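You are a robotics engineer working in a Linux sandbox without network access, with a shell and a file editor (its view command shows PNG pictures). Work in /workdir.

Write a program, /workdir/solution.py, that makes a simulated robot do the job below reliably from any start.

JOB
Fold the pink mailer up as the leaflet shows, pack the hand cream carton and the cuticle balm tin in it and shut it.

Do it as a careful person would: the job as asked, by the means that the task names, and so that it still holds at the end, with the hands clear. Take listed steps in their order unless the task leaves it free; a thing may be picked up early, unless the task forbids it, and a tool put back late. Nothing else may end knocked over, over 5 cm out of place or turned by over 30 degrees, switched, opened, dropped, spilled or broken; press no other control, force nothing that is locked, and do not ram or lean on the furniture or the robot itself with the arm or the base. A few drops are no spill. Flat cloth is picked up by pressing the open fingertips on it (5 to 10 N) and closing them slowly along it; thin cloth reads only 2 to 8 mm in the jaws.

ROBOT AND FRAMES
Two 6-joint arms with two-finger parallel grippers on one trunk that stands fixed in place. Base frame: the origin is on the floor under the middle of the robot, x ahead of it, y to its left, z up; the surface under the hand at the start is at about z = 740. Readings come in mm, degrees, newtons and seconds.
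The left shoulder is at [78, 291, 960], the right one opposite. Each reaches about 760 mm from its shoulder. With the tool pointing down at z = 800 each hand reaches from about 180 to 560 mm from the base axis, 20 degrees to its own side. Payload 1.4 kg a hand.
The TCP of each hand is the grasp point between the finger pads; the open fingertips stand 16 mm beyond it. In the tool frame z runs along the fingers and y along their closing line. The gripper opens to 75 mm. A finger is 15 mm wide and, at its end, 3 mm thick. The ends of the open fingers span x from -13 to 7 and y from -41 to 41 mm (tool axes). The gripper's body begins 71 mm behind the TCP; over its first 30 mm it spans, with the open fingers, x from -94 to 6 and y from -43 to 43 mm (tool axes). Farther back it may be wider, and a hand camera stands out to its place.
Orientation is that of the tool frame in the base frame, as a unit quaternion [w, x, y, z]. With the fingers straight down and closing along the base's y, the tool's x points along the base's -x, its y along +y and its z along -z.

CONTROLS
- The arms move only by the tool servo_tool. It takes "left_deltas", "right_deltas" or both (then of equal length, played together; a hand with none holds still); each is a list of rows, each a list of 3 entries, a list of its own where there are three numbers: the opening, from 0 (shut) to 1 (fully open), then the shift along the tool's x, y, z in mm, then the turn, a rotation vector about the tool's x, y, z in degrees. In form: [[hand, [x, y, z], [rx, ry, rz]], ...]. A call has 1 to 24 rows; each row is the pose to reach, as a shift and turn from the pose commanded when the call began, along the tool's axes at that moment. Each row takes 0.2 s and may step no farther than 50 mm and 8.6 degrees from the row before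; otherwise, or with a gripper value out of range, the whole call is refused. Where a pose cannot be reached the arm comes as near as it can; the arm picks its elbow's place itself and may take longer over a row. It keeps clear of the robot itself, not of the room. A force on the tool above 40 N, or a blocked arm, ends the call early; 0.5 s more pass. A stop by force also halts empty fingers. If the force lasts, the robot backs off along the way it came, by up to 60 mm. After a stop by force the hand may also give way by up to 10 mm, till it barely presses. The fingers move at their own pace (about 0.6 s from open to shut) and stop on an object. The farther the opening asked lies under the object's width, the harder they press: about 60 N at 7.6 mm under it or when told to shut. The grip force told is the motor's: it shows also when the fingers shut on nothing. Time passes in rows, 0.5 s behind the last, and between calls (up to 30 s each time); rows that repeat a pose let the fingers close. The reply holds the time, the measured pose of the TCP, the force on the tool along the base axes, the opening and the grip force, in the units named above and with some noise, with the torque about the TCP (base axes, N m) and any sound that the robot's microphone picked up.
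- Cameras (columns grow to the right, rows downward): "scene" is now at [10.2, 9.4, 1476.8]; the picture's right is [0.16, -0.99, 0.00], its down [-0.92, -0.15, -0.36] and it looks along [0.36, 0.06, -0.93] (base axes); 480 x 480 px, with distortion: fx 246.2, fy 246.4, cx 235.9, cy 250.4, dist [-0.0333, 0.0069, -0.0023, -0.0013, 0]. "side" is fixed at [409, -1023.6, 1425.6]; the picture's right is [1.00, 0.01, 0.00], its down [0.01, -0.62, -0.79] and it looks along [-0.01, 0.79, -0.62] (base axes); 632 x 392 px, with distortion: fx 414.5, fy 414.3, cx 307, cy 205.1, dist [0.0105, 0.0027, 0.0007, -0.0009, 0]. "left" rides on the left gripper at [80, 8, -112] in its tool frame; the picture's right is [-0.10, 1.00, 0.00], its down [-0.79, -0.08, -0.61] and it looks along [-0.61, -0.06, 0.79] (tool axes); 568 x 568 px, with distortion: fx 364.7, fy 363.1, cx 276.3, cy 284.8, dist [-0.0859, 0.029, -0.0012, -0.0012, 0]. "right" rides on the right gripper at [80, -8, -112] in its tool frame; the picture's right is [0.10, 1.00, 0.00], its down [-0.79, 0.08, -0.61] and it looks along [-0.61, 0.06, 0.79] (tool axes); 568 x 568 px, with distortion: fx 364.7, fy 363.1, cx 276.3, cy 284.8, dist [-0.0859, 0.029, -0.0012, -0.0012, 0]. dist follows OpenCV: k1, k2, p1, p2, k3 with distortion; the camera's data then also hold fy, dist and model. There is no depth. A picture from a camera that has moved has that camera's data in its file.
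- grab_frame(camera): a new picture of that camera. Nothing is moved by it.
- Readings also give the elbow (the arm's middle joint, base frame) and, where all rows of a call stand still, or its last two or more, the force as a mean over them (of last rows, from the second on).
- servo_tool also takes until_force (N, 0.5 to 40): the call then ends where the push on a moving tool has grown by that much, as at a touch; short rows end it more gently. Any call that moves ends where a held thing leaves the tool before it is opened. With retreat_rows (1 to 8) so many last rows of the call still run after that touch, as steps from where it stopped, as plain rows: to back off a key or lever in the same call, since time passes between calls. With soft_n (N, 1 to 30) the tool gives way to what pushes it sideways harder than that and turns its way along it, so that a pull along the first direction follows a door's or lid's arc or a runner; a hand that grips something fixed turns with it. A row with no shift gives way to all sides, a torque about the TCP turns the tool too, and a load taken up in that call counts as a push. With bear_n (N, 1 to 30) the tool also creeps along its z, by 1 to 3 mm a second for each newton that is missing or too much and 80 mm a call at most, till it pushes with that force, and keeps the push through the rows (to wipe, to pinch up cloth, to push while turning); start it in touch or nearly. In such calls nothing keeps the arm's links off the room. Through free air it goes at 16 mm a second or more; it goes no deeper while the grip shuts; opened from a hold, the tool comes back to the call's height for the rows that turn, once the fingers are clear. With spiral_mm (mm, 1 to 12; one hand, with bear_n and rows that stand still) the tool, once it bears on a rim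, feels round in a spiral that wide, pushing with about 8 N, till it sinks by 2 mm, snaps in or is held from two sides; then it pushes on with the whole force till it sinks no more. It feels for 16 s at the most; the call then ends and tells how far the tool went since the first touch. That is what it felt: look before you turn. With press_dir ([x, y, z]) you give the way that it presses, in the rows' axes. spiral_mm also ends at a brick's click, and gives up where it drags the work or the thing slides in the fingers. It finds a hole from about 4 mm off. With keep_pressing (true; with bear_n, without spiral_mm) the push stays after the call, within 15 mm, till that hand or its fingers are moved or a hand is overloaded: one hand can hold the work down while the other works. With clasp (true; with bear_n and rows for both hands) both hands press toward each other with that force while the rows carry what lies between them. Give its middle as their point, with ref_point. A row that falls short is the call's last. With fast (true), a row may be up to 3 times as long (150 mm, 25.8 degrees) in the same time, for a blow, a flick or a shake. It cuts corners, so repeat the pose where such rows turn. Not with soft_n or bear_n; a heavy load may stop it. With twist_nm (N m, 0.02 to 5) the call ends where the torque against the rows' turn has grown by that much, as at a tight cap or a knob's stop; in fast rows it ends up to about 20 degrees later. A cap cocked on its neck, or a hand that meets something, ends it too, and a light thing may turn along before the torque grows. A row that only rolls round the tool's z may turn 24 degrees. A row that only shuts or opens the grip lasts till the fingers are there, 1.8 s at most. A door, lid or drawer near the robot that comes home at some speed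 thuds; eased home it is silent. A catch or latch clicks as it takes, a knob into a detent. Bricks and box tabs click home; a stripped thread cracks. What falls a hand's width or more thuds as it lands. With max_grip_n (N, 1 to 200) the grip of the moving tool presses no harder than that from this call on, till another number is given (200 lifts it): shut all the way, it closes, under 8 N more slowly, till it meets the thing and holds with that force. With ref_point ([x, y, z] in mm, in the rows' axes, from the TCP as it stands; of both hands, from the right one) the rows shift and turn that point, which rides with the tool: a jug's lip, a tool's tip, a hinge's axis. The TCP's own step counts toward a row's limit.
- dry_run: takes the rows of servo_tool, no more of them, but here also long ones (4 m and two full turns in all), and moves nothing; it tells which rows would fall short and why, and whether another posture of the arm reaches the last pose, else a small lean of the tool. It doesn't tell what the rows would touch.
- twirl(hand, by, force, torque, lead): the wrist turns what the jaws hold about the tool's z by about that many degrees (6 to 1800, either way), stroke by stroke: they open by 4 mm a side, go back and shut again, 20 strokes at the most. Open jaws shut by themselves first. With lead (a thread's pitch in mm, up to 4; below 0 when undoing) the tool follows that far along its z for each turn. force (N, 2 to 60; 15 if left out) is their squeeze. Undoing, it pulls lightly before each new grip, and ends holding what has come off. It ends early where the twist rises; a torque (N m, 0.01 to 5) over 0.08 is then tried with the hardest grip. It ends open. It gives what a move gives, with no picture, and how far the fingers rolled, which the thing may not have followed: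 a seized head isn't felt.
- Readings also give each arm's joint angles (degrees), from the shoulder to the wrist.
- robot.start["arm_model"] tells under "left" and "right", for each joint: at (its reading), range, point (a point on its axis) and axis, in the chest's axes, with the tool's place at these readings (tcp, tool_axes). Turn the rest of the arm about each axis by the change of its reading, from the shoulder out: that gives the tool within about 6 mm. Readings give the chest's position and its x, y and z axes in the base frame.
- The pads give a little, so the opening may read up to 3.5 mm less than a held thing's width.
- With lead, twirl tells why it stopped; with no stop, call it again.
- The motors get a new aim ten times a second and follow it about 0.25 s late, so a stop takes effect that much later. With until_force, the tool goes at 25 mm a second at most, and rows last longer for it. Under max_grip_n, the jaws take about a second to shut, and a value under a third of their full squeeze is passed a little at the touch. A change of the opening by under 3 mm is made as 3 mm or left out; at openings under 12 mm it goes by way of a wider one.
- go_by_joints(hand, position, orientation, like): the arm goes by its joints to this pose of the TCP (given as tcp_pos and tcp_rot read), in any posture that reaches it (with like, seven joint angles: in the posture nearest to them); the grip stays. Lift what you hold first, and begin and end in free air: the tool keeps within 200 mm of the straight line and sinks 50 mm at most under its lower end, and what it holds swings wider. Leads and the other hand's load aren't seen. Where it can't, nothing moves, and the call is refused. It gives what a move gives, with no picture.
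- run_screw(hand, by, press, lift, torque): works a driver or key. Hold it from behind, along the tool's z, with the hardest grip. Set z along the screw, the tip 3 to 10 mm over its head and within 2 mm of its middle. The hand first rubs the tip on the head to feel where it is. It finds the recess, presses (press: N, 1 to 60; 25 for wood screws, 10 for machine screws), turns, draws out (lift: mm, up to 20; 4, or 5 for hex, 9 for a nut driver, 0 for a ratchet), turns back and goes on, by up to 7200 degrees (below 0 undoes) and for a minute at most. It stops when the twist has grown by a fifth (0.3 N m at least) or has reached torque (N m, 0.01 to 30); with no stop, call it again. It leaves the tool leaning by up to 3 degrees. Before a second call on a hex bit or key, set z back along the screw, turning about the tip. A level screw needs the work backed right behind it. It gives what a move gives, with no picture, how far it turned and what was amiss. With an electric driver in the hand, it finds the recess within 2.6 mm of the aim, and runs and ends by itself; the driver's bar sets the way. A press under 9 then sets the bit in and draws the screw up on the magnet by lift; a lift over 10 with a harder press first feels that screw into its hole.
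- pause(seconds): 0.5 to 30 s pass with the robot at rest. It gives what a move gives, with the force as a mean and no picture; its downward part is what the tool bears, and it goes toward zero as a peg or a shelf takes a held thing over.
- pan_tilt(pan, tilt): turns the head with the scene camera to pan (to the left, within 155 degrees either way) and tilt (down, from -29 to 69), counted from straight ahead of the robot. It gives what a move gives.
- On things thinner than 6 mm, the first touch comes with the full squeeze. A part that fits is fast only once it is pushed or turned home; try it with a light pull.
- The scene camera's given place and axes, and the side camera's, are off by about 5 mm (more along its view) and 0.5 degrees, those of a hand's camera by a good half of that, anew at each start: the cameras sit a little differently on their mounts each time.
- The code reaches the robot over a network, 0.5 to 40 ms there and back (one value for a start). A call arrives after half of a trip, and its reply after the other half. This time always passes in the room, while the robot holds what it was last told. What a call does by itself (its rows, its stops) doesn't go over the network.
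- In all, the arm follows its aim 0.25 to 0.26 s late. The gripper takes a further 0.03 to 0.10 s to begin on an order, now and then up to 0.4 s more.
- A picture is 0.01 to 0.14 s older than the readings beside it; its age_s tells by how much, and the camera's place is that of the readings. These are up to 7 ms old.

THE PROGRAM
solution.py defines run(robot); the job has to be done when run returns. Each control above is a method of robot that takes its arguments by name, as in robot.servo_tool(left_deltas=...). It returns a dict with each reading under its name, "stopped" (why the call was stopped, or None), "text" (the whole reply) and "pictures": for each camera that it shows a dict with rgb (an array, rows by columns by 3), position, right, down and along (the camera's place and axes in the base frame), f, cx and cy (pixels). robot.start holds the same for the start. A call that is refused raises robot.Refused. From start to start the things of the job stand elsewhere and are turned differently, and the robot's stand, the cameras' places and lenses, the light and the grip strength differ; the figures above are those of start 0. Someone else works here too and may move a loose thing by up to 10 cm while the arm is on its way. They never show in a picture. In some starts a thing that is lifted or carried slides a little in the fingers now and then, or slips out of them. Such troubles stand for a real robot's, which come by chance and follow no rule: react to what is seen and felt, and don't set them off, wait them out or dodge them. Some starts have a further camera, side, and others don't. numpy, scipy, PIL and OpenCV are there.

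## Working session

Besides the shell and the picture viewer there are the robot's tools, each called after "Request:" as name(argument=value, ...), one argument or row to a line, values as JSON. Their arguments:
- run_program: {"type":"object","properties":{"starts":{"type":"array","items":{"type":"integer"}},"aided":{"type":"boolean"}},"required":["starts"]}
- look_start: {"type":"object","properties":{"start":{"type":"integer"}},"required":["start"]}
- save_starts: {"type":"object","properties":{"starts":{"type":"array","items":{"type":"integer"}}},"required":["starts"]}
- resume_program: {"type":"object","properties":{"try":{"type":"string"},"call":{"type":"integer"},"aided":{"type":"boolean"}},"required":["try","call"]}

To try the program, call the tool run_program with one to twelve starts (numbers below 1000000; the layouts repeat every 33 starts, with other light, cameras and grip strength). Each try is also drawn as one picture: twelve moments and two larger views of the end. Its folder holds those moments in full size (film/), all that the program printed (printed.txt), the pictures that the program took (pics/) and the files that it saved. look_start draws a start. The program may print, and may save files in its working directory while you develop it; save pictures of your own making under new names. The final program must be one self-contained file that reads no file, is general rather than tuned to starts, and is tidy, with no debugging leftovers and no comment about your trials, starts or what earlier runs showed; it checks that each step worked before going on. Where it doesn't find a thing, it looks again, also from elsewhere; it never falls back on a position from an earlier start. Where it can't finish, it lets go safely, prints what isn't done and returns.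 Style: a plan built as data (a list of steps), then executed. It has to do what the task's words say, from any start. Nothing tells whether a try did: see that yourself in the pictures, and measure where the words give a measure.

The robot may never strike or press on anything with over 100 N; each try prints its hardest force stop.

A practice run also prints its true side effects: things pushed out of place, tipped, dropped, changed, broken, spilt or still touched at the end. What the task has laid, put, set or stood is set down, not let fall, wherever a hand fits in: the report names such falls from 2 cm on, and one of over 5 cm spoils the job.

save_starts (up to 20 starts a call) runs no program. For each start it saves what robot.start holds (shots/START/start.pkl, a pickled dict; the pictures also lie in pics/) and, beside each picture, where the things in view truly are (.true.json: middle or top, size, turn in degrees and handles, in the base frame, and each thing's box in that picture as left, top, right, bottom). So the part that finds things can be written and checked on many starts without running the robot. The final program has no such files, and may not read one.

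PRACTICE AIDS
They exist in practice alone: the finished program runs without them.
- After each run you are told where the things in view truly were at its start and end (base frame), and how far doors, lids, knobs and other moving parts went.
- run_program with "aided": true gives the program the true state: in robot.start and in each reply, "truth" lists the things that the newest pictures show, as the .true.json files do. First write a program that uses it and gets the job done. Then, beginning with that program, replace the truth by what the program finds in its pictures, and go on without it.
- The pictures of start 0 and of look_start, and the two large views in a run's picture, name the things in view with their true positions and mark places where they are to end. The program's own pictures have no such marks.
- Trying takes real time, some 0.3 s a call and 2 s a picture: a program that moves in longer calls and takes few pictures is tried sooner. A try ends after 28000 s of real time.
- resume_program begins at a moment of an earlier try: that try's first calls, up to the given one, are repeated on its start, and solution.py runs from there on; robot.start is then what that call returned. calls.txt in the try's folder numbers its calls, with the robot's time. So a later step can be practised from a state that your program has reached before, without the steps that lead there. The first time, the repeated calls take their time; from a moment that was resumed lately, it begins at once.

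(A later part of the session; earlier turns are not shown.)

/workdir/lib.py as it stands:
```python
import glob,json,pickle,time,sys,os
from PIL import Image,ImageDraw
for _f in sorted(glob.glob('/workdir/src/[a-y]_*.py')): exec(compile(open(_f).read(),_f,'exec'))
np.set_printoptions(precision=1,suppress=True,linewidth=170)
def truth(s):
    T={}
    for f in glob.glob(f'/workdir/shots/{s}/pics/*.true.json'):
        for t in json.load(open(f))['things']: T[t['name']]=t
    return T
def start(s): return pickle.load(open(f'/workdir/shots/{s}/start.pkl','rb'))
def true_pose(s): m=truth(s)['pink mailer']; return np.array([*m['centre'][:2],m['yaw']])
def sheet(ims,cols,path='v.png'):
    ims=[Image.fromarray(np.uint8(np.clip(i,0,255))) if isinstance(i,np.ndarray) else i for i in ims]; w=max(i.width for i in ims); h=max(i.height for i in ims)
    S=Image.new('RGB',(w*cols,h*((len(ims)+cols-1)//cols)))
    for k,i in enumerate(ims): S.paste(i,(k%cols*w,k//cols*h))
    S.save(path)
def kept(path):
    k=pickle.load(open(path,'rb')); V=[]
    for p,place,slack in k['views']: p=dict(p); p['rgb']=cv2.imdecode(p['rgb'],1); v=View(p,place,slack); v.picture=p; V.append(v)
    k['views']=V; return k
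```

```bash
cd /workdir; cat src/i_*.py src/j_*.py
```

```text
# ======================================================================================================== the tray

# How the tool leans out to the side, and swings towards the front, as an ear or a wing goes round: angle, lean, swing.
EAR_LEAN = {'front': [(0, 40, 55), (50, 45, 40), (100, 55, 20), (160, 55, 15)],
            'back': [(0, 58, 0), (50, 55, 10), (100, 45, 35), (160, 35, 60)]}
WING_LEAN = [(0, 50, 14), (50, 50, 18), (100, 48, 32), (160, 46, 48)]


def facing_pose(job):
    """The box before the robot with its front wall towards it."""
    return np.array([job.depth + 10, 0, job.state[2] + wrap(270 - job.state[2])])


def plan_carry(job, goal):
    """The hand, and its poses on the front wall, that take the box farthest towards the goal."""
    now, wall, plans = job.state[:3], job.angle('front'), []
    for hand, k, u in product(HANDS, (1, -1), (-45, 45)):
        arm, q, ways = job.bot.arm[hand], None, []
        for t in np.linspace(0, 1, 13):
            box = frame_at(now + (goal - now) * t)
            tip, tool = box.point(u, -WALL - 44 * cos(wall), 2 + 44 * sin(wall)), box.tool([0, cos(wall), -sin(wall)], [k, 0, 0])
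            q = arm.solve(tip, tool, q)
            if q is None or abs(q[5]) > 110 or q[3] > 84 or arm.outward(tip) @ box.vector(0, 1, 0) < -.2:
                break
            ways.append(Way(tip, tool))
        plans.append((len(ways) - (abs(q[5]) / 200 if len(ways) == 13 else 0), hand, ways))
    _, hand, ways = max(plans, key=lambda plan: plan[0])
    if len(ways) < 2:
        raise Trouble('no hand can take the front wall along')
    return hand, ways


def carry_box(job):
    """Slide and turn the box by its front wall."""
    bot, goal = job.bot, facing_pose(job)
    hand, ways = plan_carry(job, goal)
    job.park([OTHER[hand]])
    tip, tool = ways[0][:2]
    bot.move({hand: [bot.via(hand, tip - 100 * tool[:, 2] - job.box.vector(0, 40, 0), tool, 45),
                     bot.via(hand, tip - 60 * tool[:, 2], tool), Way(tip - 30 * tool[:, 2], tool), ways[0],
                     Way(width=0, rows=4)]}, grip=25)
    job.state[:3] += (goal - job.state[:3]) * (len(ways) - 1) / 12
    bot.move({hand: ways[1:]}, step=15)
    tip, tool = ways[-1][:2]
    bot.move({hand: [Way(width=45, rows=2), Way(tip - 45 * tool[:, 2]),
                     bot.via(hand, tip - 100 * tool[:, 2] - job.box.vector(0, 40, 0), tool)]})


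def lift_side(job, hand):
    lift_flap(job, hand, f'{hand} inner', (SIDE[hand] * RIDGE, -5), 60, back=24)


def slanting(box, k, lean, swing):
    """The tool leaning out to side k, swung towards the front."""
    return box.tool([-k * sin(lean) * cos(swing), sin(lean) * sin(swing), -cos(lean)], [-k * sin(swing), -cos(swing), 0])


def hold_floor(job, hand):
    """Pin the box down by its floor."""
    bot, k, tool = job.bot, SIDE[hand], job.box.tool([-.24 * SIDE[hand], .3, -1], [0, -1, 0])
    bot.move({hand: [bot.via(hand, job.box.point(k * 53, -55, 110), tool)]})
    job.refine(hand)
    bot.move({hand: [Way(job.box.point(k * 45, -46, 85), tool, 0, rows=3), Way(job.box.point(k * 38, -36, 60))]
              + press(job.box.point(k * 28, -22, CARD), tool, 12)})


def let_go(job, hand):
    job.bot.move({hand: let_up(job.bot, hand, 60) + [Way(job.box.point(SIDE[hand] * 70, -75, 130))]})


class Swing:
    """An ear or a wing as it turns about a point of its crease."""

    def __init__(self, job, hand, name, at, leans):
        panel = panel_frames(job.state)[PANELS[name].parent]
        self.arm, self.box, self.k, self.leans = job.bot.arm[hand], job.box, SIDE[hand], np.transpose(leans)
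        self.hinge, self.out, self.inside = panel.point(*at, CARD / 2), panel.vector(self.k, 0, 0), panel.vector(0, 0, 1)

    def ray(self, angle):
        return self.out * cos(angle) + self.inside * sin(angle)

    def behind(self, angle, radius, push=0, up=0):
        """The shut fingertips behind the flap when it stands at that angle."""
        tip = self.hinge + radius * self.ray(angle) - 5 * self.ray(angle + 90) + up * UP
        lean, swing = (np.interp(angle, self.leans[0], column) for column in self.leans[1:])
        return Way(tip, self.arm.eased(tip, slanting(self.box, self.k, lean, swing)), 0, push * self.ray(angle + 90))

    def round(self, radius, over):
        return [self.behind(angle, radius, 1.25 + angle / 85) for angle in (25, 50, 75, 100, 120, 140, over)]

    def back(self, radius):
        return [self.behind(angle, radius) for angle in (135, 110, 85)] + [self.behind(55, radius + 12)]


def fold_ears(job, hand):
    """Fold one side's ears in, well past square, and hold them there."""
    bot, k = job.bot, SIDE[hand]
    hold_floor(job, OTHER[hand])
    for wall, v in (('front', -WALL - 17), ('back', WALL + 17)):
        name = f'{hand} {wall} ear'
        if job.angle(name) < EAR_IN:
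            ear = Swing(job, hand, name, (k * 90, v), EAR_LEAN[wall])
            bot.move({hand: [ear.behind(-10, 90, up=90)._replace(free=True), ear.behind(-15, 80), ear.behind(-15, 42)]})
            job.expect({name: 92, wall: 76})
            bot.move({hand: [ear.behind(0, 38, 1)] + ear.round(38, 156)}, step=20)
            bot.wait(8)
            bot.move({hand: ear.back(38) + [ear.behind(35, 70, up=60)]}, step=20)
    bot.move({hand: [job.lookout(hand)]})
    let_go(job, OTHER[hand])


def nudge_walls(job, hand):
    """Push the front and the back wall upright again, as folding the ears has leaned them out."""
    bot, k = job.bot, SIDE[hand]
    hold_floor(job, OTHER[hand])
    box = job.box
    job.expect({'front': 84, 'back': 82})
    bot.move({hand: [bot.via(hand, box.point(k * 150, -110, 110), box.tool([-k * .55, .36, -1], [0, -1, 0]), 0),
                     Way(box.point(k * 65, -115, 60)), Way(box.point(k * 65, -100, 48)),
                     Way(box.point(k * 65, -72, 50), push=box.vector(0, 2, 0), rows=4), Way(rows=2),
                     Way(box.point(k * 65, -95, 50), push=NO_PUSH), Way(box.point(k * 170, -100, 110)),
                     Way(box.point(k * 190, 30, 70), slanting(box, k, 66, 6)),
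                     Way(box.point(k * 170, 105, 50)), Way(box.point(k * 75, 105, 38)),
                     Way(box.point(k * 75, 64, 38), push=box.vector(0, -2, 0), rows=5), Way(rows=2),
                     Way(box.point(k * 75, 85, 38), push=NO_PUSH), Way(box.point(k * 170, 85, 50)),
                     Way(box.point(k * 220, 0, 90)), job.lookout(hand)]}, step=25)
    let_go(job, OTHER[hand])


def roll_side(job, hand):
    """Raise a side wall, roll its inner wall over the ears and work its tabs into their slots."""
    bot, k = job.bot, SIDE[hand]
    hold_floor(job, OTHER[hand])
    side = Crease(job.box, (k * SIDE_WALL, 25), (k, 0))

    def way(outer, inner, lean, width, push, back):
        """The inner fingertip on the inner wall, with the two walls at these angles to the table."""
        tool, inward = side.leaning(lean, back), side.ray(inner + 90)
        tip = side.point(0, 0, CARD / 2) + 63 * side.ray(outer) + 48 * side.ray(inner) - 4 * inward
        return Way(tip + across(tool, side.ray(0)) * width / 2, tool, width, push * inward)

    bot.move({hand: [bot.via(hand, side.point(20, 160, 70), side.leaning(50, 10), 0),
                     Way(side.point(0, 145, 10), side.leaning(50, 10), rows=3)]})
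    bot.settle(hand)
    job.expect({f'{hand} outer': 90, f'{hand} top': 84, f'{hand} inner': 96})
    bot.move({hand: [Way(side.point(0, 116, 10)), way(5, 30, 50, 0, 1, 10), way(25, 50, 45, 0, 2, 15),
                     way(45, 70, 35, 30, 2, 22), way(65, 90, 30, 62, 2, 30), way(88, 115, 25, 62, 2, 35),
                     way(92, 135, 20, 62, 3, 38), way(92, 155, 14, 62, 3, 42), way(92, 172, 8, 62, 3, 45)]}, step=20)
    bot.move({hand: [way(92, a, (225 - a) / 7, 5 - 53 * cos(a), 3, 45) for a in (190, 208, 225)]}, step=15)
    seat_tabs(bot, hand, side)
    bot.move({hand: [Way(push=NO_PUSH), Way(width=50, rows=3), Way(side.point(40, 0, 100)), job.lookout(hand)]})
    let_go(job, OTHER[hand])


def seat_tabs(bot, hand, side):
    """Bear on the double wall's ridge with the palm, and squeeze it by turns till the tabs click home."""
    tool, clicks = side.leaning(0, 50), bot.clicks

    def palm(force):
        return np.r_[-force * UP, np.cross(tool @ [.006, 0, -.087], -force * UP)]

    bot.move({hand: [Way(side.point(-17, -7, 30), tool, 26, NO_PUSH, 4), Way(width=18, rows=3)]}, grip=20)
    bot.settle(hand)
    bot.move({hand: [Way(side.point(-17, -6, 19), rows=3), Way(side.point(-17, -5, 16), push=palm(22)), Way(rows=2)]})
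    for stroke in 5 * ([Way(width=0, push=palm(22)), Way(rows=6)], [Way(width=13), Way(push=palm(26)), Way(rows=5)]):
        bot.move({hand: stroke}, grip=25)
        if bot.clicks > clicks:
            break


# ========================================================================================================= packing

def tilted(direction, tilt):
    """The tool with its jaws across that direction and its tip leading along it."""
    return tool_axes(heading(direction) * sin(tilt) - UP * cos(tilt), -heading(direction))


def can_stand(arm, point, tool):
    """Whether the hand can come down on that point, and go up from it."""
    return all(q is not None and q[3] < 85 and abs(q[5]) < 112
               for q in (arm.solve(point + z * UP, tool) for z in (7, 45)))


def hand_for(pose):
    return 'left' if pose[1] > 0 else 'right'


Grasp = namedtuple('Grasp', 'direction tilt short')     # short is how far before the thing's middle it is taken


def grasps(job, thing, tilts, shorts=(0,)):
    """The ways in which the nearer hand can take the thing."""
    pose = job.things[thing.name]
    arm, point = job.bot.arm[hand_for(pose)], frame_at(pose).origin
    outward = bearing(arm.outward(point))
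    directions = (pose[2], pose[2] + 180) if thing is CARTON else outward + np.array([0, -45, 45, -90, 90])
    directions = sorted(directions, key=lambda direction: abs(wrap(direction - outward)))
    return (Grasp(direction, tilt, short) for short, tilt, direction in product(shorts, tilts, directions)
            if can_stand(arm, point - short * heading(direction), tilted(direction, tilt)))


def from_work(job, points):
    """How far points lie from the way that the mailer's middle has yet to go."""
    way = np.r_[np.linspace(job.box.point(*MIDDLE)[:2], [job.depth, 0], 12), [[job.depth + 90, 0]]]
    return np.linalg.norm(np.asarray(points)[..., None, :2] - way, axis=-1).min(-1)


def packed(job, thing):
    """Whether the thing lies in the box, clear of where the wings and the tuck flap go."""
    if thing.name not in job.things:
        return False
    frame = frame_at(job.things[thing.name])
    u, v, _ = np.transpose([job.box.local(frame.point(*corner, 0)) for corner in thing.outline])
    return job.angle('left top') > 60 and np.abs(u).max() < 78 and v.min() > -50 and v.max() < 58


def ready(job, thing):
    """Whether the thing lies out of the way, where it can be taken as the box needs it."""
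    return thing.name in job.things and (packed(job, thing) or (
        from_work(job, job.things[thing.name]) > 325 and any(grasps(job, thing, [PACK_TILT]))))


def sight_thing(job, hand, thing, tool, short=0):
    """Hover over the thing and take its pose from the hand's camera."""
    pose = job.things.pop(thing.name)
    point = frame_at(pose).origin - short * unit(tool[:, 2] * [1, 1, 0])
    job.bot.move({hand: [job.bot.via(hand, point + 130 * UP, tool, 75), Way(point + 45 * UP, tool)]})
    seen, score = search_thing(job.view(hand), job.bench, thing, pose, 120)
    if score < .4:
        raise Trouble(f'the {thing.name} is not where it was seen')
    job.things[thing.name] = seen
    if length(seen[:2] - pose[:2]) > 22:
        raise Trouble(f'the {thing.name} has been moved')
    return seen


def pick(job, thing, direction, tilt, short):
    """Feel for the table beside the thing and take it by its sides; gives the fingertips' height over its underside."""
    bot, hand = job.bot, hand_for(job.things[thing.name])
    pose = sight_thing(job, hand, thing, tilted(direction, tilt), short)
    if thing is CARTON:
        direction += wrap(2 * (pose[2] - direction)) / 2
    point, tool = frame_at(pose).origin - short * heading(direction), tilted(direction, tilt)
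    for z in (32, 14):
        bot.move({hand: [Way(point + z * UP, tool, min(75, thing.width + 26), rows=2)]})
        bot.settle(hand)
    bot.move({hand: [Way(point + 2 * UP, push=-2.5 * UP), Way(rows=2)]})
    touch = bot.tip(hand)[0][2] - TABLE
    bot.move({hand: [Way(point + (touch + 3) * UP, push=NO_PUSH), Way(width=0, rows=6)]}, grip=25)
    if not 15 < bot.opening(hand) < thing.width + 4:
        raise Trouble(f'the grip missed the {thing.name}')
    del job.things[thing.name]
    bot.carrying = True
    return hand, bot.tip(hand)[0][2] - TABLE - touch + 4


def set_down(job, hand, thing, point, spare):
    """Lower the thing till it stands, with the fingertips at that point, and let it go."""
    bot = job.bot
    bot.move({hand: [Way(point + 12 * UP)]}, step=20)
    bot.settle(hand)
    bot.move({hand: [Way(point, push=-2 * UP, rows=3), Way()]})
    bot.carrying = False
    bot.move({hand: [Way(width=thing.width + spare, push=NO_PUSH, rows=3), Way(point + 32 * UP)]}, step=25)


def waiting_place(job, thing, tilt):
    """A bare spot out of the way, and a direction, in which the thing can be set down and taken again."""
    hand = hand_for(job.things[thing.name])
    arm, points = job.bot.arm[hand], map_points()[::5, ::5].reshape(-1, 3)
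    others = [pose[:2] for name, pose in job.things.items() if name != thing.name] + [np.zeros(2)]
    points = points[(job.bench.room(points) > 65) & (job.bench.gap(points) > 130) & (from_work(job, points) > 360)
                    & (np.linalg.norm(points[:, None, :2] - others, axis=2).min(1) > 140)]
    for point in sorted(points, key=lambda p: length(p[:2] - [390, -SIDE[hand] * 400]))[:30]:
        for direction in bearing(arm.outward(point)) + np.array([0, -45, 45, -90, 90]):
            if all(can_stand(arm, point, tilted(direction, t)) for t in (tilt, PACK_TILT)):
                return point, direction
    raise Trouble(f'there is no place for the {thing.name}')


def turn_carton(job, thing):
    """Push one end of a carton that lies too far off and crosswise, so that it turns to point at the arm."""
    bot, hand = job.bot, hand_for(job.things[thing.name])
    arm, point = bot.arm[hand], frame_at(job.things[thing.name]).origin
    outward = bearing(arm.outward(point))
    tool = next((tilted(outward, tilt) for tilt in (35, 45, 53, 10, -20)
                 if arm.solve(point + 48 * heading(outward) + 11 * UP, tilted(outward, tilt)) is not None), None)
    if tool is None or thing is not CARTON:
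        raise Trouble(f'the {thing.name} is out of reach')
    pose = sight_thing(job, hand, thing, tool)
    askew = wrap(2 * (pose[2] - outward)) / 2
    pivot, last = frame_at(pose).origin - 40 * heading(outward + askew), askew - np.sign(askew) * 38
    path = [pivot + turn(UP, outward + angle) @ [72, np.sign(askew) * gap, 11]
            for angle, gap in ((askew, 45), (askew, 21), ((askew + last) / 2, 21), (last, 21), (last, 35))]
    bot.move({hand: [Way(path[0] + 30 * UP, tool, 0, rows=3), Way(path[0] + 4 * UP)]})
    bot.settle(hand)
    bot.move({hand: [Way(p) for p in path[1:]] + [Way(path[-1] + 40 * UP), bot.via(hand, point + 130 * UP, tool)]}, step=12)


def put_aside(job, thing):
    """Move the thing out of the mailer's way, to where it can be taken later."""
    if thing.name not in job.things:
        return seek_things(job)
    grasp = next(grasps(job, thing, (20, 35, 5, 45, -10, -25, 50), (0, 28) if thing is CARTON else (0,)), None)
    if grasp is None:
        turn_carton(job, thing)
        return seek_things(job)
    point, direction = waiting_place(job, thing, grasp.tilt)
    hand, z = pick(job, thing, *grasp)
    bot, tool, tip = job.bot, tilted(direction, grasp.tilt), point - grasp.short * heading(direction) + z * UP
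    bot.move({hand: [Way(bot.aim[hand][0] + 15 * UP), Way(tip + 15 * UP, tool, free=True)]}, step=20)
    set_down(job, hand, thing, tip, 20)
    job.things[thing.name] = np.r_[point[:2], direction]
    bot.move({hand: [bot.via(hand, point + 130 * UP, tool)]})


def seek_things(job):
    job.park()
    job.find_things([job.view('scene')])


def pack(job, thing):
    """Take the thing over the wall and set it on the box's floor."""
    bot, box = job.bot, job.box
    hand, z = pick(job, thing, *next(grasps(job, thing, [PACK_TILT])))
    k, (tip, tool), along = SIDE[hand], bot.aim[hand], job.state[2] + 90
    bot.move({hand: [Way(tip + 35 * UP), Way(box.point(k * 175, -60, z + 90), tilted(along, PACK_TILT), free=True),
                     Way(box.point(thing.u, -35, z + 82)), Way(box.point(thing.u, 2, z + 75))]})
    bot.settle(hand)
    set_down(job, hand, thing, box.point(thing.u, 2, z + CARD), 8)
    bot.move({hand: [Way(box.point(thing.u, -45, 115))]}, step=25)
    pose, score = search_thing(job.view(hand), job.bench, thing, np.r_[box.point(thing.u, 2, 0)[:2], along], 40, CARD)
    if score > .3:
        job.things[thing.name] = pose
```

```bash
cd /workdir; cat src/k_*.py src/y_*.py src/z_*.py; cat fake.py
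```

```text
# ========================================================================================================= the lid

def hold_thing(job, hand):
    """Pin the box down by the packed thing that lies nearer to the hand."""
    bot, k = job.bot, SIDE[hand]
    thing = max((CARTON, TIN), key=lambda thing: k * job.box.local(frame_at(job.things[thing.name]).origin)[0])
    u, v, _ = job.box.local(frame_at(job.things[thing.name]).origin)
    tool = job.box.tool([-k * .08, .85, -1], [0, -1, 0])
    bot.move({hand: [bot.via(hand, job.box.point(u + k * 20, -80, 120), tool)]})
    job.refine(hand)
    box, z = job.box, CARD + thing.height
    bot.move({hand: [Way(box.point(u, -65, 105), tool, 0, rows=3), Way(box.point(u, v - 17, z + 35))]
              + press(box.point(u, v + 2, z + 5), tool, 20)[1:]})


def fold_wing(job, hand):
    """Break a wing's crease in a pinch, which spares the lid's; then push it well past square and hold it there."""
    bot, name = job.bot, f'{hand} wing'
    hold_thing(job, OTHER[hand])
    wing = Swing(job, hand, name, (SIDE[hand] * 82, TUCK - LID + 50), WING_LEAN)

    def pinch(angle, radius, width, rows=1):
        tip, out = wing.hinge + radius * wing.ray(angle) + (4 + max(0, radius - 25) * .6) * UP, wing.ray(max(angle, 12))
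        return Way(tip, bot.arm[hand].eased(tip, tool_axes(-out - UP, out)), width, rows=rows)

    first = job.angle(name)
    job.expect({name: 95})
    if first < 20:
        bot.move({hand: [pinch(12, 110, 45)._replace(free=True), pinch(5, 70, 45), pinch(0, 22, 45),
                         pinch(5, 22, 0, 4)]}, grip=25)
        bot.move({hand: [pinch(angle, 22, 0) for angle in (25, 45, 62)] + [Way(rows=3)]}, step=20)
        bot.move({hand: [Way(width=50, rows=3), pinch(45, 90, 50)]})
    bot.move({hand: [wing.behind(20, 100)._replace(free=True), wing.behind(-5, 75), wing.behind(0, 46)]})
    bot.move({hand: wing.round(42, 160)}, step=20)
    bot.wait(8)
    bot.move({hand: wing.back(42) + [wing.behind(45, 100), job.lookout(hand)]}, step=20)
    bot.move({OTHER[hand]: let_up(bot, OTHER[hand], 110)})


def hold_ridge(job, hand):
    """Pin the box down by the ridge of a side wall, outside the lid's way."""
    bot, k, tool = job.bot, SIDE[hand], job.box.tool([-.6 * SIDE[hand], .3, -1], [0, -1, 0])
    bot.move({hand: [bot.via(hand, job.box.point(k * 125, -32, 120), tool)]})
    job.refine(hand)
    bot.move({hand: [Way(job.box.point(k * 100, -14, 88), tool, 0, rows=3)]})
    bot.settle(hand)
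    bot.move({hand: press(job.box.point(k * 91, -10, 67), tool, 20)[1:]})


def on_tuck(job, lid, tuck, u, along, off=0):
    """A point `off` outside the tuck flap's middle plane, `along` from its crease; and the flap's inward normal."""
    flap = panel_frames(changed(job.state, {'lid': lid, 'tuck': tuck}))['tuck']
    return flap.point(u, TUCK + along, CARD / 2 - off), flap.vector(0, 0, 1)


def over_lid(job, hand, back, side):
    """The tool with its jaws fore and aft, leaning back towards the robot and out to the hand's side."""
    k = SIDE[hand]
    return job.box.tool([-k * sin(side), cos(side) * sin(back), -cos(side) * cos(back)], [k, 0, 0])


def fold_tuck(job, hand):
    """Bend the tuck flap forwards in a pinch, then push it past square with the outer finger and hold it there."""
    bot, u, lid, first = job.bot, SIDE[hand] * 10, job.angle('lid'), job.angle('tuck')
    hold_ridge(job, OTHER[hand])

    def pinch(angle, along, width, rows=1):
        tool = over_lid(job, hand, lid + angle, np.interp(lid + angle, [16, 60], [40, 25]))
        return Way(on_tuck(job, lid, angle, u, along)[0], tool, width, rows=rows)

    def bear(lid, angle, back, side, width, moments):
        """The outer fingertip on the flap, with these moments (N mm) about the lid's crease and the flap's."""
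        tip, *turned = (on_tuck(job, lid + a, angle + b, u, 36, 2)[0] for a, b in ((0, 0), (1, 0), (0, 1)))
        tool, push = over_lid(job, hand, back, side), np.linalg.lstsq(np.degrees(turned - tip), moments, rcond=1e-3)[0]
        return Way(tip - across(tool, job.box.vector(0, cos(back), sin(back))) * (width / 2 + 1.5), tool, width, push)

    start = pinch(first + 10, 100, 60)
    bot.move({hand: [bot.via(hand, start.tip + job.box.vector(9 * u, -80, -10), start.tool, 60), start,
                     pinch(first + 5, 70, 60), pinch(first, 32, 60), pinch(first, 32, 0, 5)]}, grip=25)
    job.expect({'tuck': 68, 'lid': lid})
    bot.move({hand: [pinch(angle, 32, 0) for angle in np.linspace(first, 80, 5)[1:]] + [Way(rows=10)]}, step=20)
    bot.move({hand: [bear(lid, 84, 78, 25, 12, (100, 150)), bear(lid, 90, 72, 22, 24, (100, 180))]}, step=10)
    bot.move({hand: [bear(lid + 2, 100, 60, 15, 36, (100, 200)), bear(lid + 5, 113, 50, 15, 36, (120, 240))]}, step=15)
    bot.wait(5)
    tip = bot.aim[hand][0]
    bot.move({hand: [Way(tip + job.box.vector(0, -5, 25), push=NO_PUSH), Way(tip + job.box.vector(0, -30, 50)),
                     Way(tip + job.box.vector(3 * u, -30, 100)), job.lookout(hand)]})
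    bot.move({OTHER[hand]: let_up(bot, OTHER[hand], 70)})


def shut_lid(job, hand):
    """Draw the lid down with the back finger while the front finger steers the tuck flap in, and press it home."""
    bot, k, lid, tuck = job.bot, SIDE[hand], job.angle('lid'), job.angle('tuck')
    hold_ridge(job, OTHER[hand])

    def hook(angle, back, moment=0, width=72, off=2, up=0):
        """The back finger on the lid, just behind the tuck flap's crease."""
        apex, inward = on_tuck(job, angle, 0, -k * 20, 0, off)
        slope = max(angle, back)
        tip = apex + job.box.vector(0, 21 * sin(slope) - width / 2 * cos(back), up - 21 * cos(slope) - width / 2 * sin(back))
        return Way(tip, over_lid(job, hand, back, 25), width, inward * moment / (LID - 21))

    def vee(angle, flap, along, lid_moment, flap_moment):
        """The back finger on the lid and the front finger on the tuck flap."""
        (top, down), (face, inward) = on_tuck(job, angle, 0, -k * 20, -22, 2), on_tuck(job, angle, flap, -k * 20, along, 2)
        u, on_face = job.box.vector(1, 0, 0), flap_moment / along
        on_top = max(0, lid_moment - on_face * (along + LID * cos(flap))) / (LID - 22)
        tool = tool_axes(np.cross(unit(top - face), u) * cos(15) - k * u * sin(15), k * u)
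        return Way((top + face) / 2, tool, length(top - face), on_top * down + on_face * inward)

    above = hook(lid, 20, off=14, up=65)
    bot.move({hand: [bot.via(hand, above.tip + job.box.vector(k * 90, -70, 0), above.tool, 72),
                     bot.via(hand, above.tip, above.tool), hook(lid, 14, off=10)]})
    bot.settle(hand)
    job.expect({'lid': 90, 'tuck': 90})
    bot.move({hand: [hook(*row) for row in ((8, 14, 350), (20, 12, 450), (33, 8, 350, 66), (45, 2, 250, 60))
                     if row[0] > lid] + [hook(55, -2, 200, 58)]}, step=15)
    bot.move({hand: [vee(55, tuck + 12, 38, 200, 110), vee(55, 98, 35, 200, 160), vee(56, 112, 33, 200, 190), Way(rows=3),
                     vee(64, 112, 32, 210, 190), vee(73, 110, 31, 230, 190), Way(rows=2), vee(74, 100, 20, 230, 100),
                     hook(74, 16, 230, 36), hook(74, 12, 230, 62), hook(82, 14, 300, 62), hook(91, 16, 800, 62)]}, step=15)
    bot.wait(8)
    bot.move({hand: [hook(90, 16, 0, 62), hook(90, 16, 0, 62, up=70)]})
    bot.move({OTHER[hand]: let_up(bot, OTHER[hand], 70)})
    bot.wait(5)


# ============================================================================================================ plan

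# A step is tried till it is done, at most `tries` times; before each try, the steps that it needs are seen to.
Step = namedtuple('Step', 'name action argument done tries needs', defaults=((),))
LIFTED, EAR_IN, PACK_TILT = 23, 70, 35


def at_least(least):
    return lambda job: all(job.angle(name) >= angle for name, angle in least.items())


def side_locked(job, hand):
    return job.angle(f'{hand} outer') > 80 and job.angle(f'{hand} top') + job.angle(f'{hand} inner') > 165


def build_plan():
    aside = tuple(f'put the {thing.name} aside' for thing in (CARTON, TIN))
    sideways, facing = (*aside, 'lay the blank sideways'), (*aside, 'turn the box to face the robot')
    plan = [Step('find the blank and calibrate', Job.calibrate, (), lambda job: job.bench is not None, 3)]
    plan += [Step(name, put_aside, (thing,), partial(ready, thing=thing), 12) for name, thing in zip(aside, (CARTON, TIN))]
    plan += [
        Step(sideways[-1], drag_blank, (), lambda job: off_pose(job, sideways_pose(job)) < 1, 10, aside),
        Step('lift the front wall', lift_front, (), at_least({'front': LIFTED}), 6, sideways),
        Step('lift the tuck flap', lift_tuck, (), at_least({'tuck': LIFTED}), 6, aside),
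        Step('raise the back wall', raise_back, (), at_least({'back': 33}), 4, aside),
        Step('fold the front and the back wall up', fold_walls, (), at_least({'front': 72, 'back': 72}), 4, aside),
        Step(facing[-1], carry_box, (), lambda job: off_pose(job, facing_pose(job)) < 1 + (job.angle('left inner') > 8), 10, aside)]
    plan += [Step(f'lift the {hand} side', lift_side, (hand,), at_least({f'{hand} inner': LIFTED}), 6, facing) for hand in HANDS]
    plan += [Step(f'fold the {hand} ears in', fold_ears, (hand,),
                  at_least({f'{hand} front ear': EAR_IN, f'{hand} back ear': EAR_IN}), 4, facing) for hand in HANDS]
    plan += [Step('set the walls upright', nudge_walls, ('left',),
                  lambda job: min(job.angle('front'), job.angle('back')) > 84 - 8 * job.tries['set the walls upright'], 3, facing)]
    plan += [Step(f'roll the {hand} side in', roll_side, (hand,), partial(side_locked, hand=hand), 4,
                  (*facing, f'fold the {hand} ears in')) for hand in HANDS]
    plan += [Step(f'pack the {thing.name}', pack, (thing,), partial(packed, thing=thing), 6, facing) for thing in (CARTON, TIN)]
    plan += [Step(f'fold the {hand} wing', fold_wing, (hand,), at_least({f'{hand} wing': 86}), 4, facing) for hand in HANDS]
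    plan += [Step('fold the tuck flap', fold_tuck, ('left',), at_least({'tuck': 56}), 4, facing),
             Step('shut the lid', shut_lid, ('left',), at_least({'lid': 84}), 4)]
    return plan


PLAN = build_plan()


def back_off(job):
    """Let go and draw the hands back out of the work."""
    bot = job.bot
    bot.carrying = False
    for hand in sorted(HANDS, key=lambda hand: -bot.tip(hand)[0][2]):
        tip, tool = bot.tip(hand)
        width = min(75, bot.opening(hand) + 20) if bot.opening(hand) > 1.5 or tip[2] > TABLE + 90 else 0
        ways = [Way(tip, tool, width, NO_PUSH, 3), Way(tip - 50 * tool[:, 2]),
                bot.via(hand, tip - 50 * tool[:, 2] + 80 * UP, tool)]
        for way in ways if tip[2] < TABLE + 185 or bot.opening(hand) < 70 else []:
            with suppress(Trouble):
                bot.move({hand: [way]}, step=20)


def attempt(job, step):
    job.tries[step.name] += 1
    try:
        step.action(job, *step.argument)
    except Trouble as trouble:
        print(f'{step.name}: {trouble}')
        back_off(job)
    if job.bench is not None:
        job.look()


def achieve(job, step):
    while not step.done(job):
        if job.tries[step.name] >= step.tries:
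            raise Trouble(f'could not {step.name}')
        for need in (other for other in PLAN if other.name in step.needs):
            achieve(job, need)
        attempt(job, step)


def run(robot):
    job, undone = Job(robot), list(PLAN)
    try:
        while undone:
            achieve(job, undone[0])
            undone.pop(0)
    except Trouble as trouble:
        print(f'Stopped: {trouble}. Not done: {"; ".join(step.name for step in undone)}.')
        back_off(job)
    with suppress(Trouble):
        job.park()
# ---- dev hooks
import pickle,os,time,traceback,sys,glob,gzip
np.set_printoptions(precision=1,suppress=True,linewidth=200)
class D: calls=0; T={}; fresh={}; off=None; out=None; top=None; depth=0; subst=True; stop=None; skip=None
def log(*a):
    D.out=D.out or open('log.txt','w'); print(D.calls,*a,file=D.out,flush=True)
_call=Bot.call
def call(self,control,**kw):
    r=_call(self,control,**kw); D.calls+=1
    for t in r.get('truth',[]) if control=='grab_frame' else []: D.T[t['name']]=t; D.fresh[t['name']]=D.calls
    odd=[l for l in r['text'].split('\n') if l and not l.startswith(('t:','left_','right_','chest','head','left joints','right joints','stops so','picture','left camera','right camera'))]
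    if control!='grab_frame' and (odd or r['stopped']): log('  !!',[o[:170] for o in odd])
    return r
Bot.call=call
def zipped(p):
    p=dict(p); p['rgb']=cv2.imencode('.png',p['rgb'])[1]; return p
_vinit=View.__init__
def vinit(self,picture,place,slack): _vinit(self,picture,place,slack); self.picture=picture
View.__init__=vinit
def keep(tag,views,**extra):
    pickle.dump(dict(views=[(zipped(v.picture),v.place,v.slack) for v in views],T=dict(D.T),fresh=dict(D.fresh),calls=D.calls,off=D.off,**extra),open(f'k{D.calls:04d}_{tag}.pkl','wb'))
def true_name(n):
    w=n.split(); return 'pink mailer '+({'front':'front wall','back':'back wall','lid':'lid','tuck':'tuck flap'}.get(n) or w[0]+' '+{'outer':'outer wall','top':'wall top','inner':'inner wall','wing':'lid wing'}.get(w[1],' '.join(w[1:])))
def to_cal(t):
    p=np.array([*t['centre'][:2],t['yaw']],float)
    if D.off is None: return p
    a,b=D.off; return np.r_[b[:2]+turn(UP,b[2]-a[2])[:2,:2]@(p[:2]-a[:2]),p[2]+b[2]-a[2]]
def true_state(like,age=4):
    if 'pink mailer' not in D.T: return None
    x=np.r_[to_cal(D.T['pink mailer']),[D.T[true_name(n)]['now'] if D.fresh.get(true_name(n),-99)>=D.calls-age else np.nan for n in CREASES]]
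    x[2]=like[2]+wrap(x[2]-like[2]); return x
SHORT=[''.join(w[0] for w in n.split()).upper() if ' ' in n else n for n in CREASES]
def show(x,t=None):
    if t is None: return f'{x[:3]} '+' '.join(f'{n}={a:.0f}' for n,a in zip(SHORT,x[3:]) if a>2.5)
    return f'{t[:3]} err{x[:3]-t[:3]} '+' '.join(f'{n}={b:.0f}'+(f'({a-b:+.0f})' if abs(a-b)>2.5 else '') if b==b else f'{n}~{a:.0f}' for n,a,b in zip(SHORT,x[3:],t[3:]) if a>2.5 or b>2.5)
_calibrate=Job.calibrate
def calibrate(self):
    _calibrate(self)
    if 'pink mailer' in D.T: D.off=(to_cal(D.T['pink mailer']),self.state[:3].copy()); D.off[0][2]=D.off[1][2]+wrap(D.off[0][2]-D.off[1][2]); log('offset',D.off[1]-D.off[0])
    log('blank',self.state[:3],'edge',self.bench.edge,'lead',self.lead,things(self))
def things(job): return ' '.join(f"{t.name[-6:]} {job.things.get(t.name)}"+(f" true {to_cal(D.T[t.name])}" if t.name in D.T else '') for t in (CARTON,TIN))
PLAN[0]=PLAN[0]._replace(action=calibrate)
_interpret=Job.interpret
def interpret(self,views,*a):
    prior,moved,c=self.state.copy(),set(self.moved),time.process_time(); t=true_state(prior); keep('look',views,prior=prior,moved=moved,true=t,things=dict(self.things))
    try: _interpret(self,views,*a); bad=None
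    except Trouble as e: bad=e
    log(f'  look {time.process_time()-c:.1f}s',bad or '',show(self.state,t))
    if t is not None and D.subst:
        e=np.nan_to_num(np.abs(self.state-t)); wrong=e>np.r_[9,9,3,np.full(len(CREASES),12)]
        if bad or wrong.any(): log('  SUBST',[n for n,w in zip(['x','y','yaw']+SHORT,wrong) if w]); self.state=np.where(np.isnan(t),self.state,t); self.moved=set()
    elif bad: raise bad
Job.interpret=interpret
_refine=Job.refine
def refine(self,hand,*a):
    prior=self.state.copy(); got=[]; view=self.view; self.view=lambda c:got.append(view(c)) or got[-1]
    try: _refine(self,hand,*a)
    finally: del self.view; t=true_state(prior,1); keep('refine',got,prior=prior,true=t); log('  refine',hand,self.state[:3]-prior[:3],'' if t is None else f'err {self.state[:3]-t[:3]}')
Job.refine=refine
_search=search_thing
def search_thing(view,bench,thing,pose,*a):
    p,s=_search(view,bench,thing,pose,*a); log('  thing',thing.name[-6:],p,f'{s:.2f}','err %s'%(p-to_cal(D.T[thing.name])) if thing.name in D.T else '')
    if view.focal[0]>300: keep('thing',[view],name=thing.name,pose=pose,args=a)
    return p,s
def dump(job):
    b=job.bot; return dict(job={k:v for k,v in vars(job).items() if k not in('bot','bench')},bench=job.bench and vars(job.bench),bot={k:v for k,v in vars(b).items() if k not in('robot','arm','readings')},
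        readings={k:v for k,v in b.readings.items() if k not in('pictures','truth')},arm={h:vars(a) for h,a in b.arm.items()},D={k:getattr(D,k) for k in('calls','T','fresh','off','top')})
def undump(job,s,robot):
    vars(job).update(s['job']); job.bench=Bench.__new__(Bench); vars(job.bench).update(s['bench']); job.bot=b=Bot.__new__(Bot); vars(b).update(s['bot']); b.robot=robot; b.readings=s['readings']; b.arm={}
    for h in HANDS: b.arm[h]=Arm.__new__(Arm); vars(b.arm[h]).update(s['arm'][h])
    for k,v in s['D'].items(): setattr(D,k,v)
def tag(r): return f"{r['t']:.1f}_{r['left_tcp_pos'][0]:.1f}_{r['right_tcp_pos'][1]:.1f}"
_init=Job.__init__
def init(self,robot):
    if robot.start['t']==0: return _init(self,robot)
    me=np.float64(tag(robot.start).split('_')); f=min(sorted(glob.glob('/workdir/runs/*/s0*.gz'))[::-1],key=lambda f:length(np.float64(os.path.basename(f)[:-3].split('_')[1:])-me)); log(me); undump(self,pickle.load(gzip.open(f)),robot); D.skip=D.top; log('resumed',f); self.bot.readings.update(robot.start); resumed(self)
def resumed(job): pass
Job.__init__=init
class Halt(BaseException): pass
_achieve=achieve
def achieve(job,step):
    if D.skip and D.skip!=step.name: return
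    D.skip=None
    if not D.depth:
        D.top=step.name
        if D.stop and step.name.startswith(D.stop): save(job); raise Halt
    D.depth+=1
    try: _achieve(job,step)
    finally: D.depth-=1
def save(job):
    if job.bench: pickle.dump(dump(job),gzip.open(f's{D.calls:04d}_{tag(job.bot.readings)}.gz','wb',1))
_attempt=attempt
def attempt(job,step):
    save(job); log('STEP',step.name,f"t={job.bot.readings['t']:.0f}"); _attempt(job,step)
_print=print
def print(*a,**k):
    if 'file' not in k: log('PRINT',*a)
    _print(*a,**k)
_run=run
def run(robot):
    try: _run(robot); log('END')
    except Halt: log('HALT')
    except Exception: log(traceback.format_exc()); raise
D.trace=0; D.job=None; D.cams=()
def loc(p): return frame_at(D.tx).local(p)
def trace(bot,r,hands,note=''):
    for c in D.cams: r=bot.call('grab_frame',camera=c)
    for t in r.get('truth',[]): D.T[t['name']]=t; D.fresh[t['name']]=D.calls
    x=true_state(D.job.state,len(D.cams)); D.tx=x
    log('   >',note,x[:3],' '.join(f'{n}={a:.0f}' for n,a in zip(SHORT,x[3:]) if abs(a)>2.5),'|',*[f"{h[0]}{loc(bot.tip(h)[0]).round()} d{(bot.tip(h)[0]-bot.arm[h].pose(bot.sent_q[h])[0]-bot.arm[h].pose(bot.sent_q[h])[1]@TIP-(bot.tip(h)[0]-read_pose(bot.readings,h)[0]-read_pose(bot.readings,h)[1]@TIP))@D.job.box.axes} w{bot.opening(h):.0f}".replace('. ',' ').replace('.]',']') for h in hands])
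_send=Bot.send
def send(self,rows,**o):
    if not D.trace: return _send(self,rows,**o)
    for k in range(0,max(map(len,rows.values())),D.trace):
        try: _send(self,{h:r[k:k+D.trace] for h,r in rows.items()},**o)
        finally: trace(self,self.readings,[h for h in HANDS if self.tip(h)[0][2]<TABLE+190])
Bot.send=send
D.traced={}
_attempt2=attempt
def attempt(job,step):
    D.job=job; D.trace=next((v for k,v in D.traced.items() if step.name.startswith(k)),0); _attempt2(job,step)
# python3 fake.py START [first-step substring] : kinematic run of the whole plan
exec(open('/workdir/lib.py').read()); exec(open('/workdir/fk.py').read())
def fake_run(s,quiet=False,upto=None,edge=None):
    r=Fake(s); job=Job(r); T=truth(s); job.state=np.r_[true_pose(s),np.zeros(16)]
    pic=start(s)['pictures']['scene']; job.bench=b=Bench(View(pic,read_camera(pic),SCENE_SLACK),job.state); job.depth=edge or max(390,b.edge+100); job.lead='left' if 80<job.state[2]%360<260 else 'right'
    P=map_points(); Y=T['pink mailer']['centre'][1]; b.room_map=np.float32(np.clip(np.minimum(P[...,0]-b.edge,620-abs(P[...,1])),0,None))
    b.gap_map[:int(560/4)]=np.maximum(b.gap_map[:int(560/4)],20); b.gap_map[:,int(800/4):]=np.maximum(b.gap_map[:,int(800/4):],20)
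    job.things={t.name:np.r_[T[t.name]['centre'][:2],T[t.name]['yaw']] for t in (CARTON,TIN)}; job.park()
    job.interpret=job.refine=job.view=job.find_things=lambda *a:None; globals()['search_thing']=lambda v,b,t,p,*a:(p,1)
    op=job.bot.opening; job.bot.opening=lambda h:30; seen=[job.state.copy()]; r.state=lambda:seen[0] if not quiet else None
    r.moving=lambda:[i for n in job.moved for i in carried_by(n)] if 'look' not in r.tag else (); job.interpret=lambda v:job.moved.clear()
    def pull(job,thing): pull0(job,thing); p=job.things[thing.name]; p[0]+=28; p[2]+=38*np.sign(wrap(-2*p[2]))
    globals()['turn_carton']=pull; done=[]
    def att(job,step):
        r.tag=step.name; t=r.t; job.tries[step.name]+=1; done.append(step.name.split()[0]+step.name.split()[2][0]); seen[0]=job.state.copy()
        try: step.action(job,*step.argument); seen[0]=job.state.copy(); r.tag+=' (look)'; job.look()
        except Trouble as e: print(s,'TROUBLE',step.name,e,traceback.extract_tb(e.__traceback__)[1].lineno); job.bot.restart()
        if not quiet: print(f'{step.name} {r.t-t:.0f}s',job.state[:3])
        r.report('#' if quiet else '')
    globals()['attempt']=att
    try:
        for st in PLAN[1:upto]: achieve(job,st)
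    except Trouble as e: print(s,e)
    print(s,*done,round(r.t),r.n)
import traceback; pull0=turn_carton; Arm.give=lambda s,q,p:np.zeros(6)
if __name__=='__main__': fake_run(int(sys.argv[1]),'q' in sys.argv,int(sys.argv[-1]) if len(sys.argv)>2 and sys.argv[-1]!='q' else None)
```

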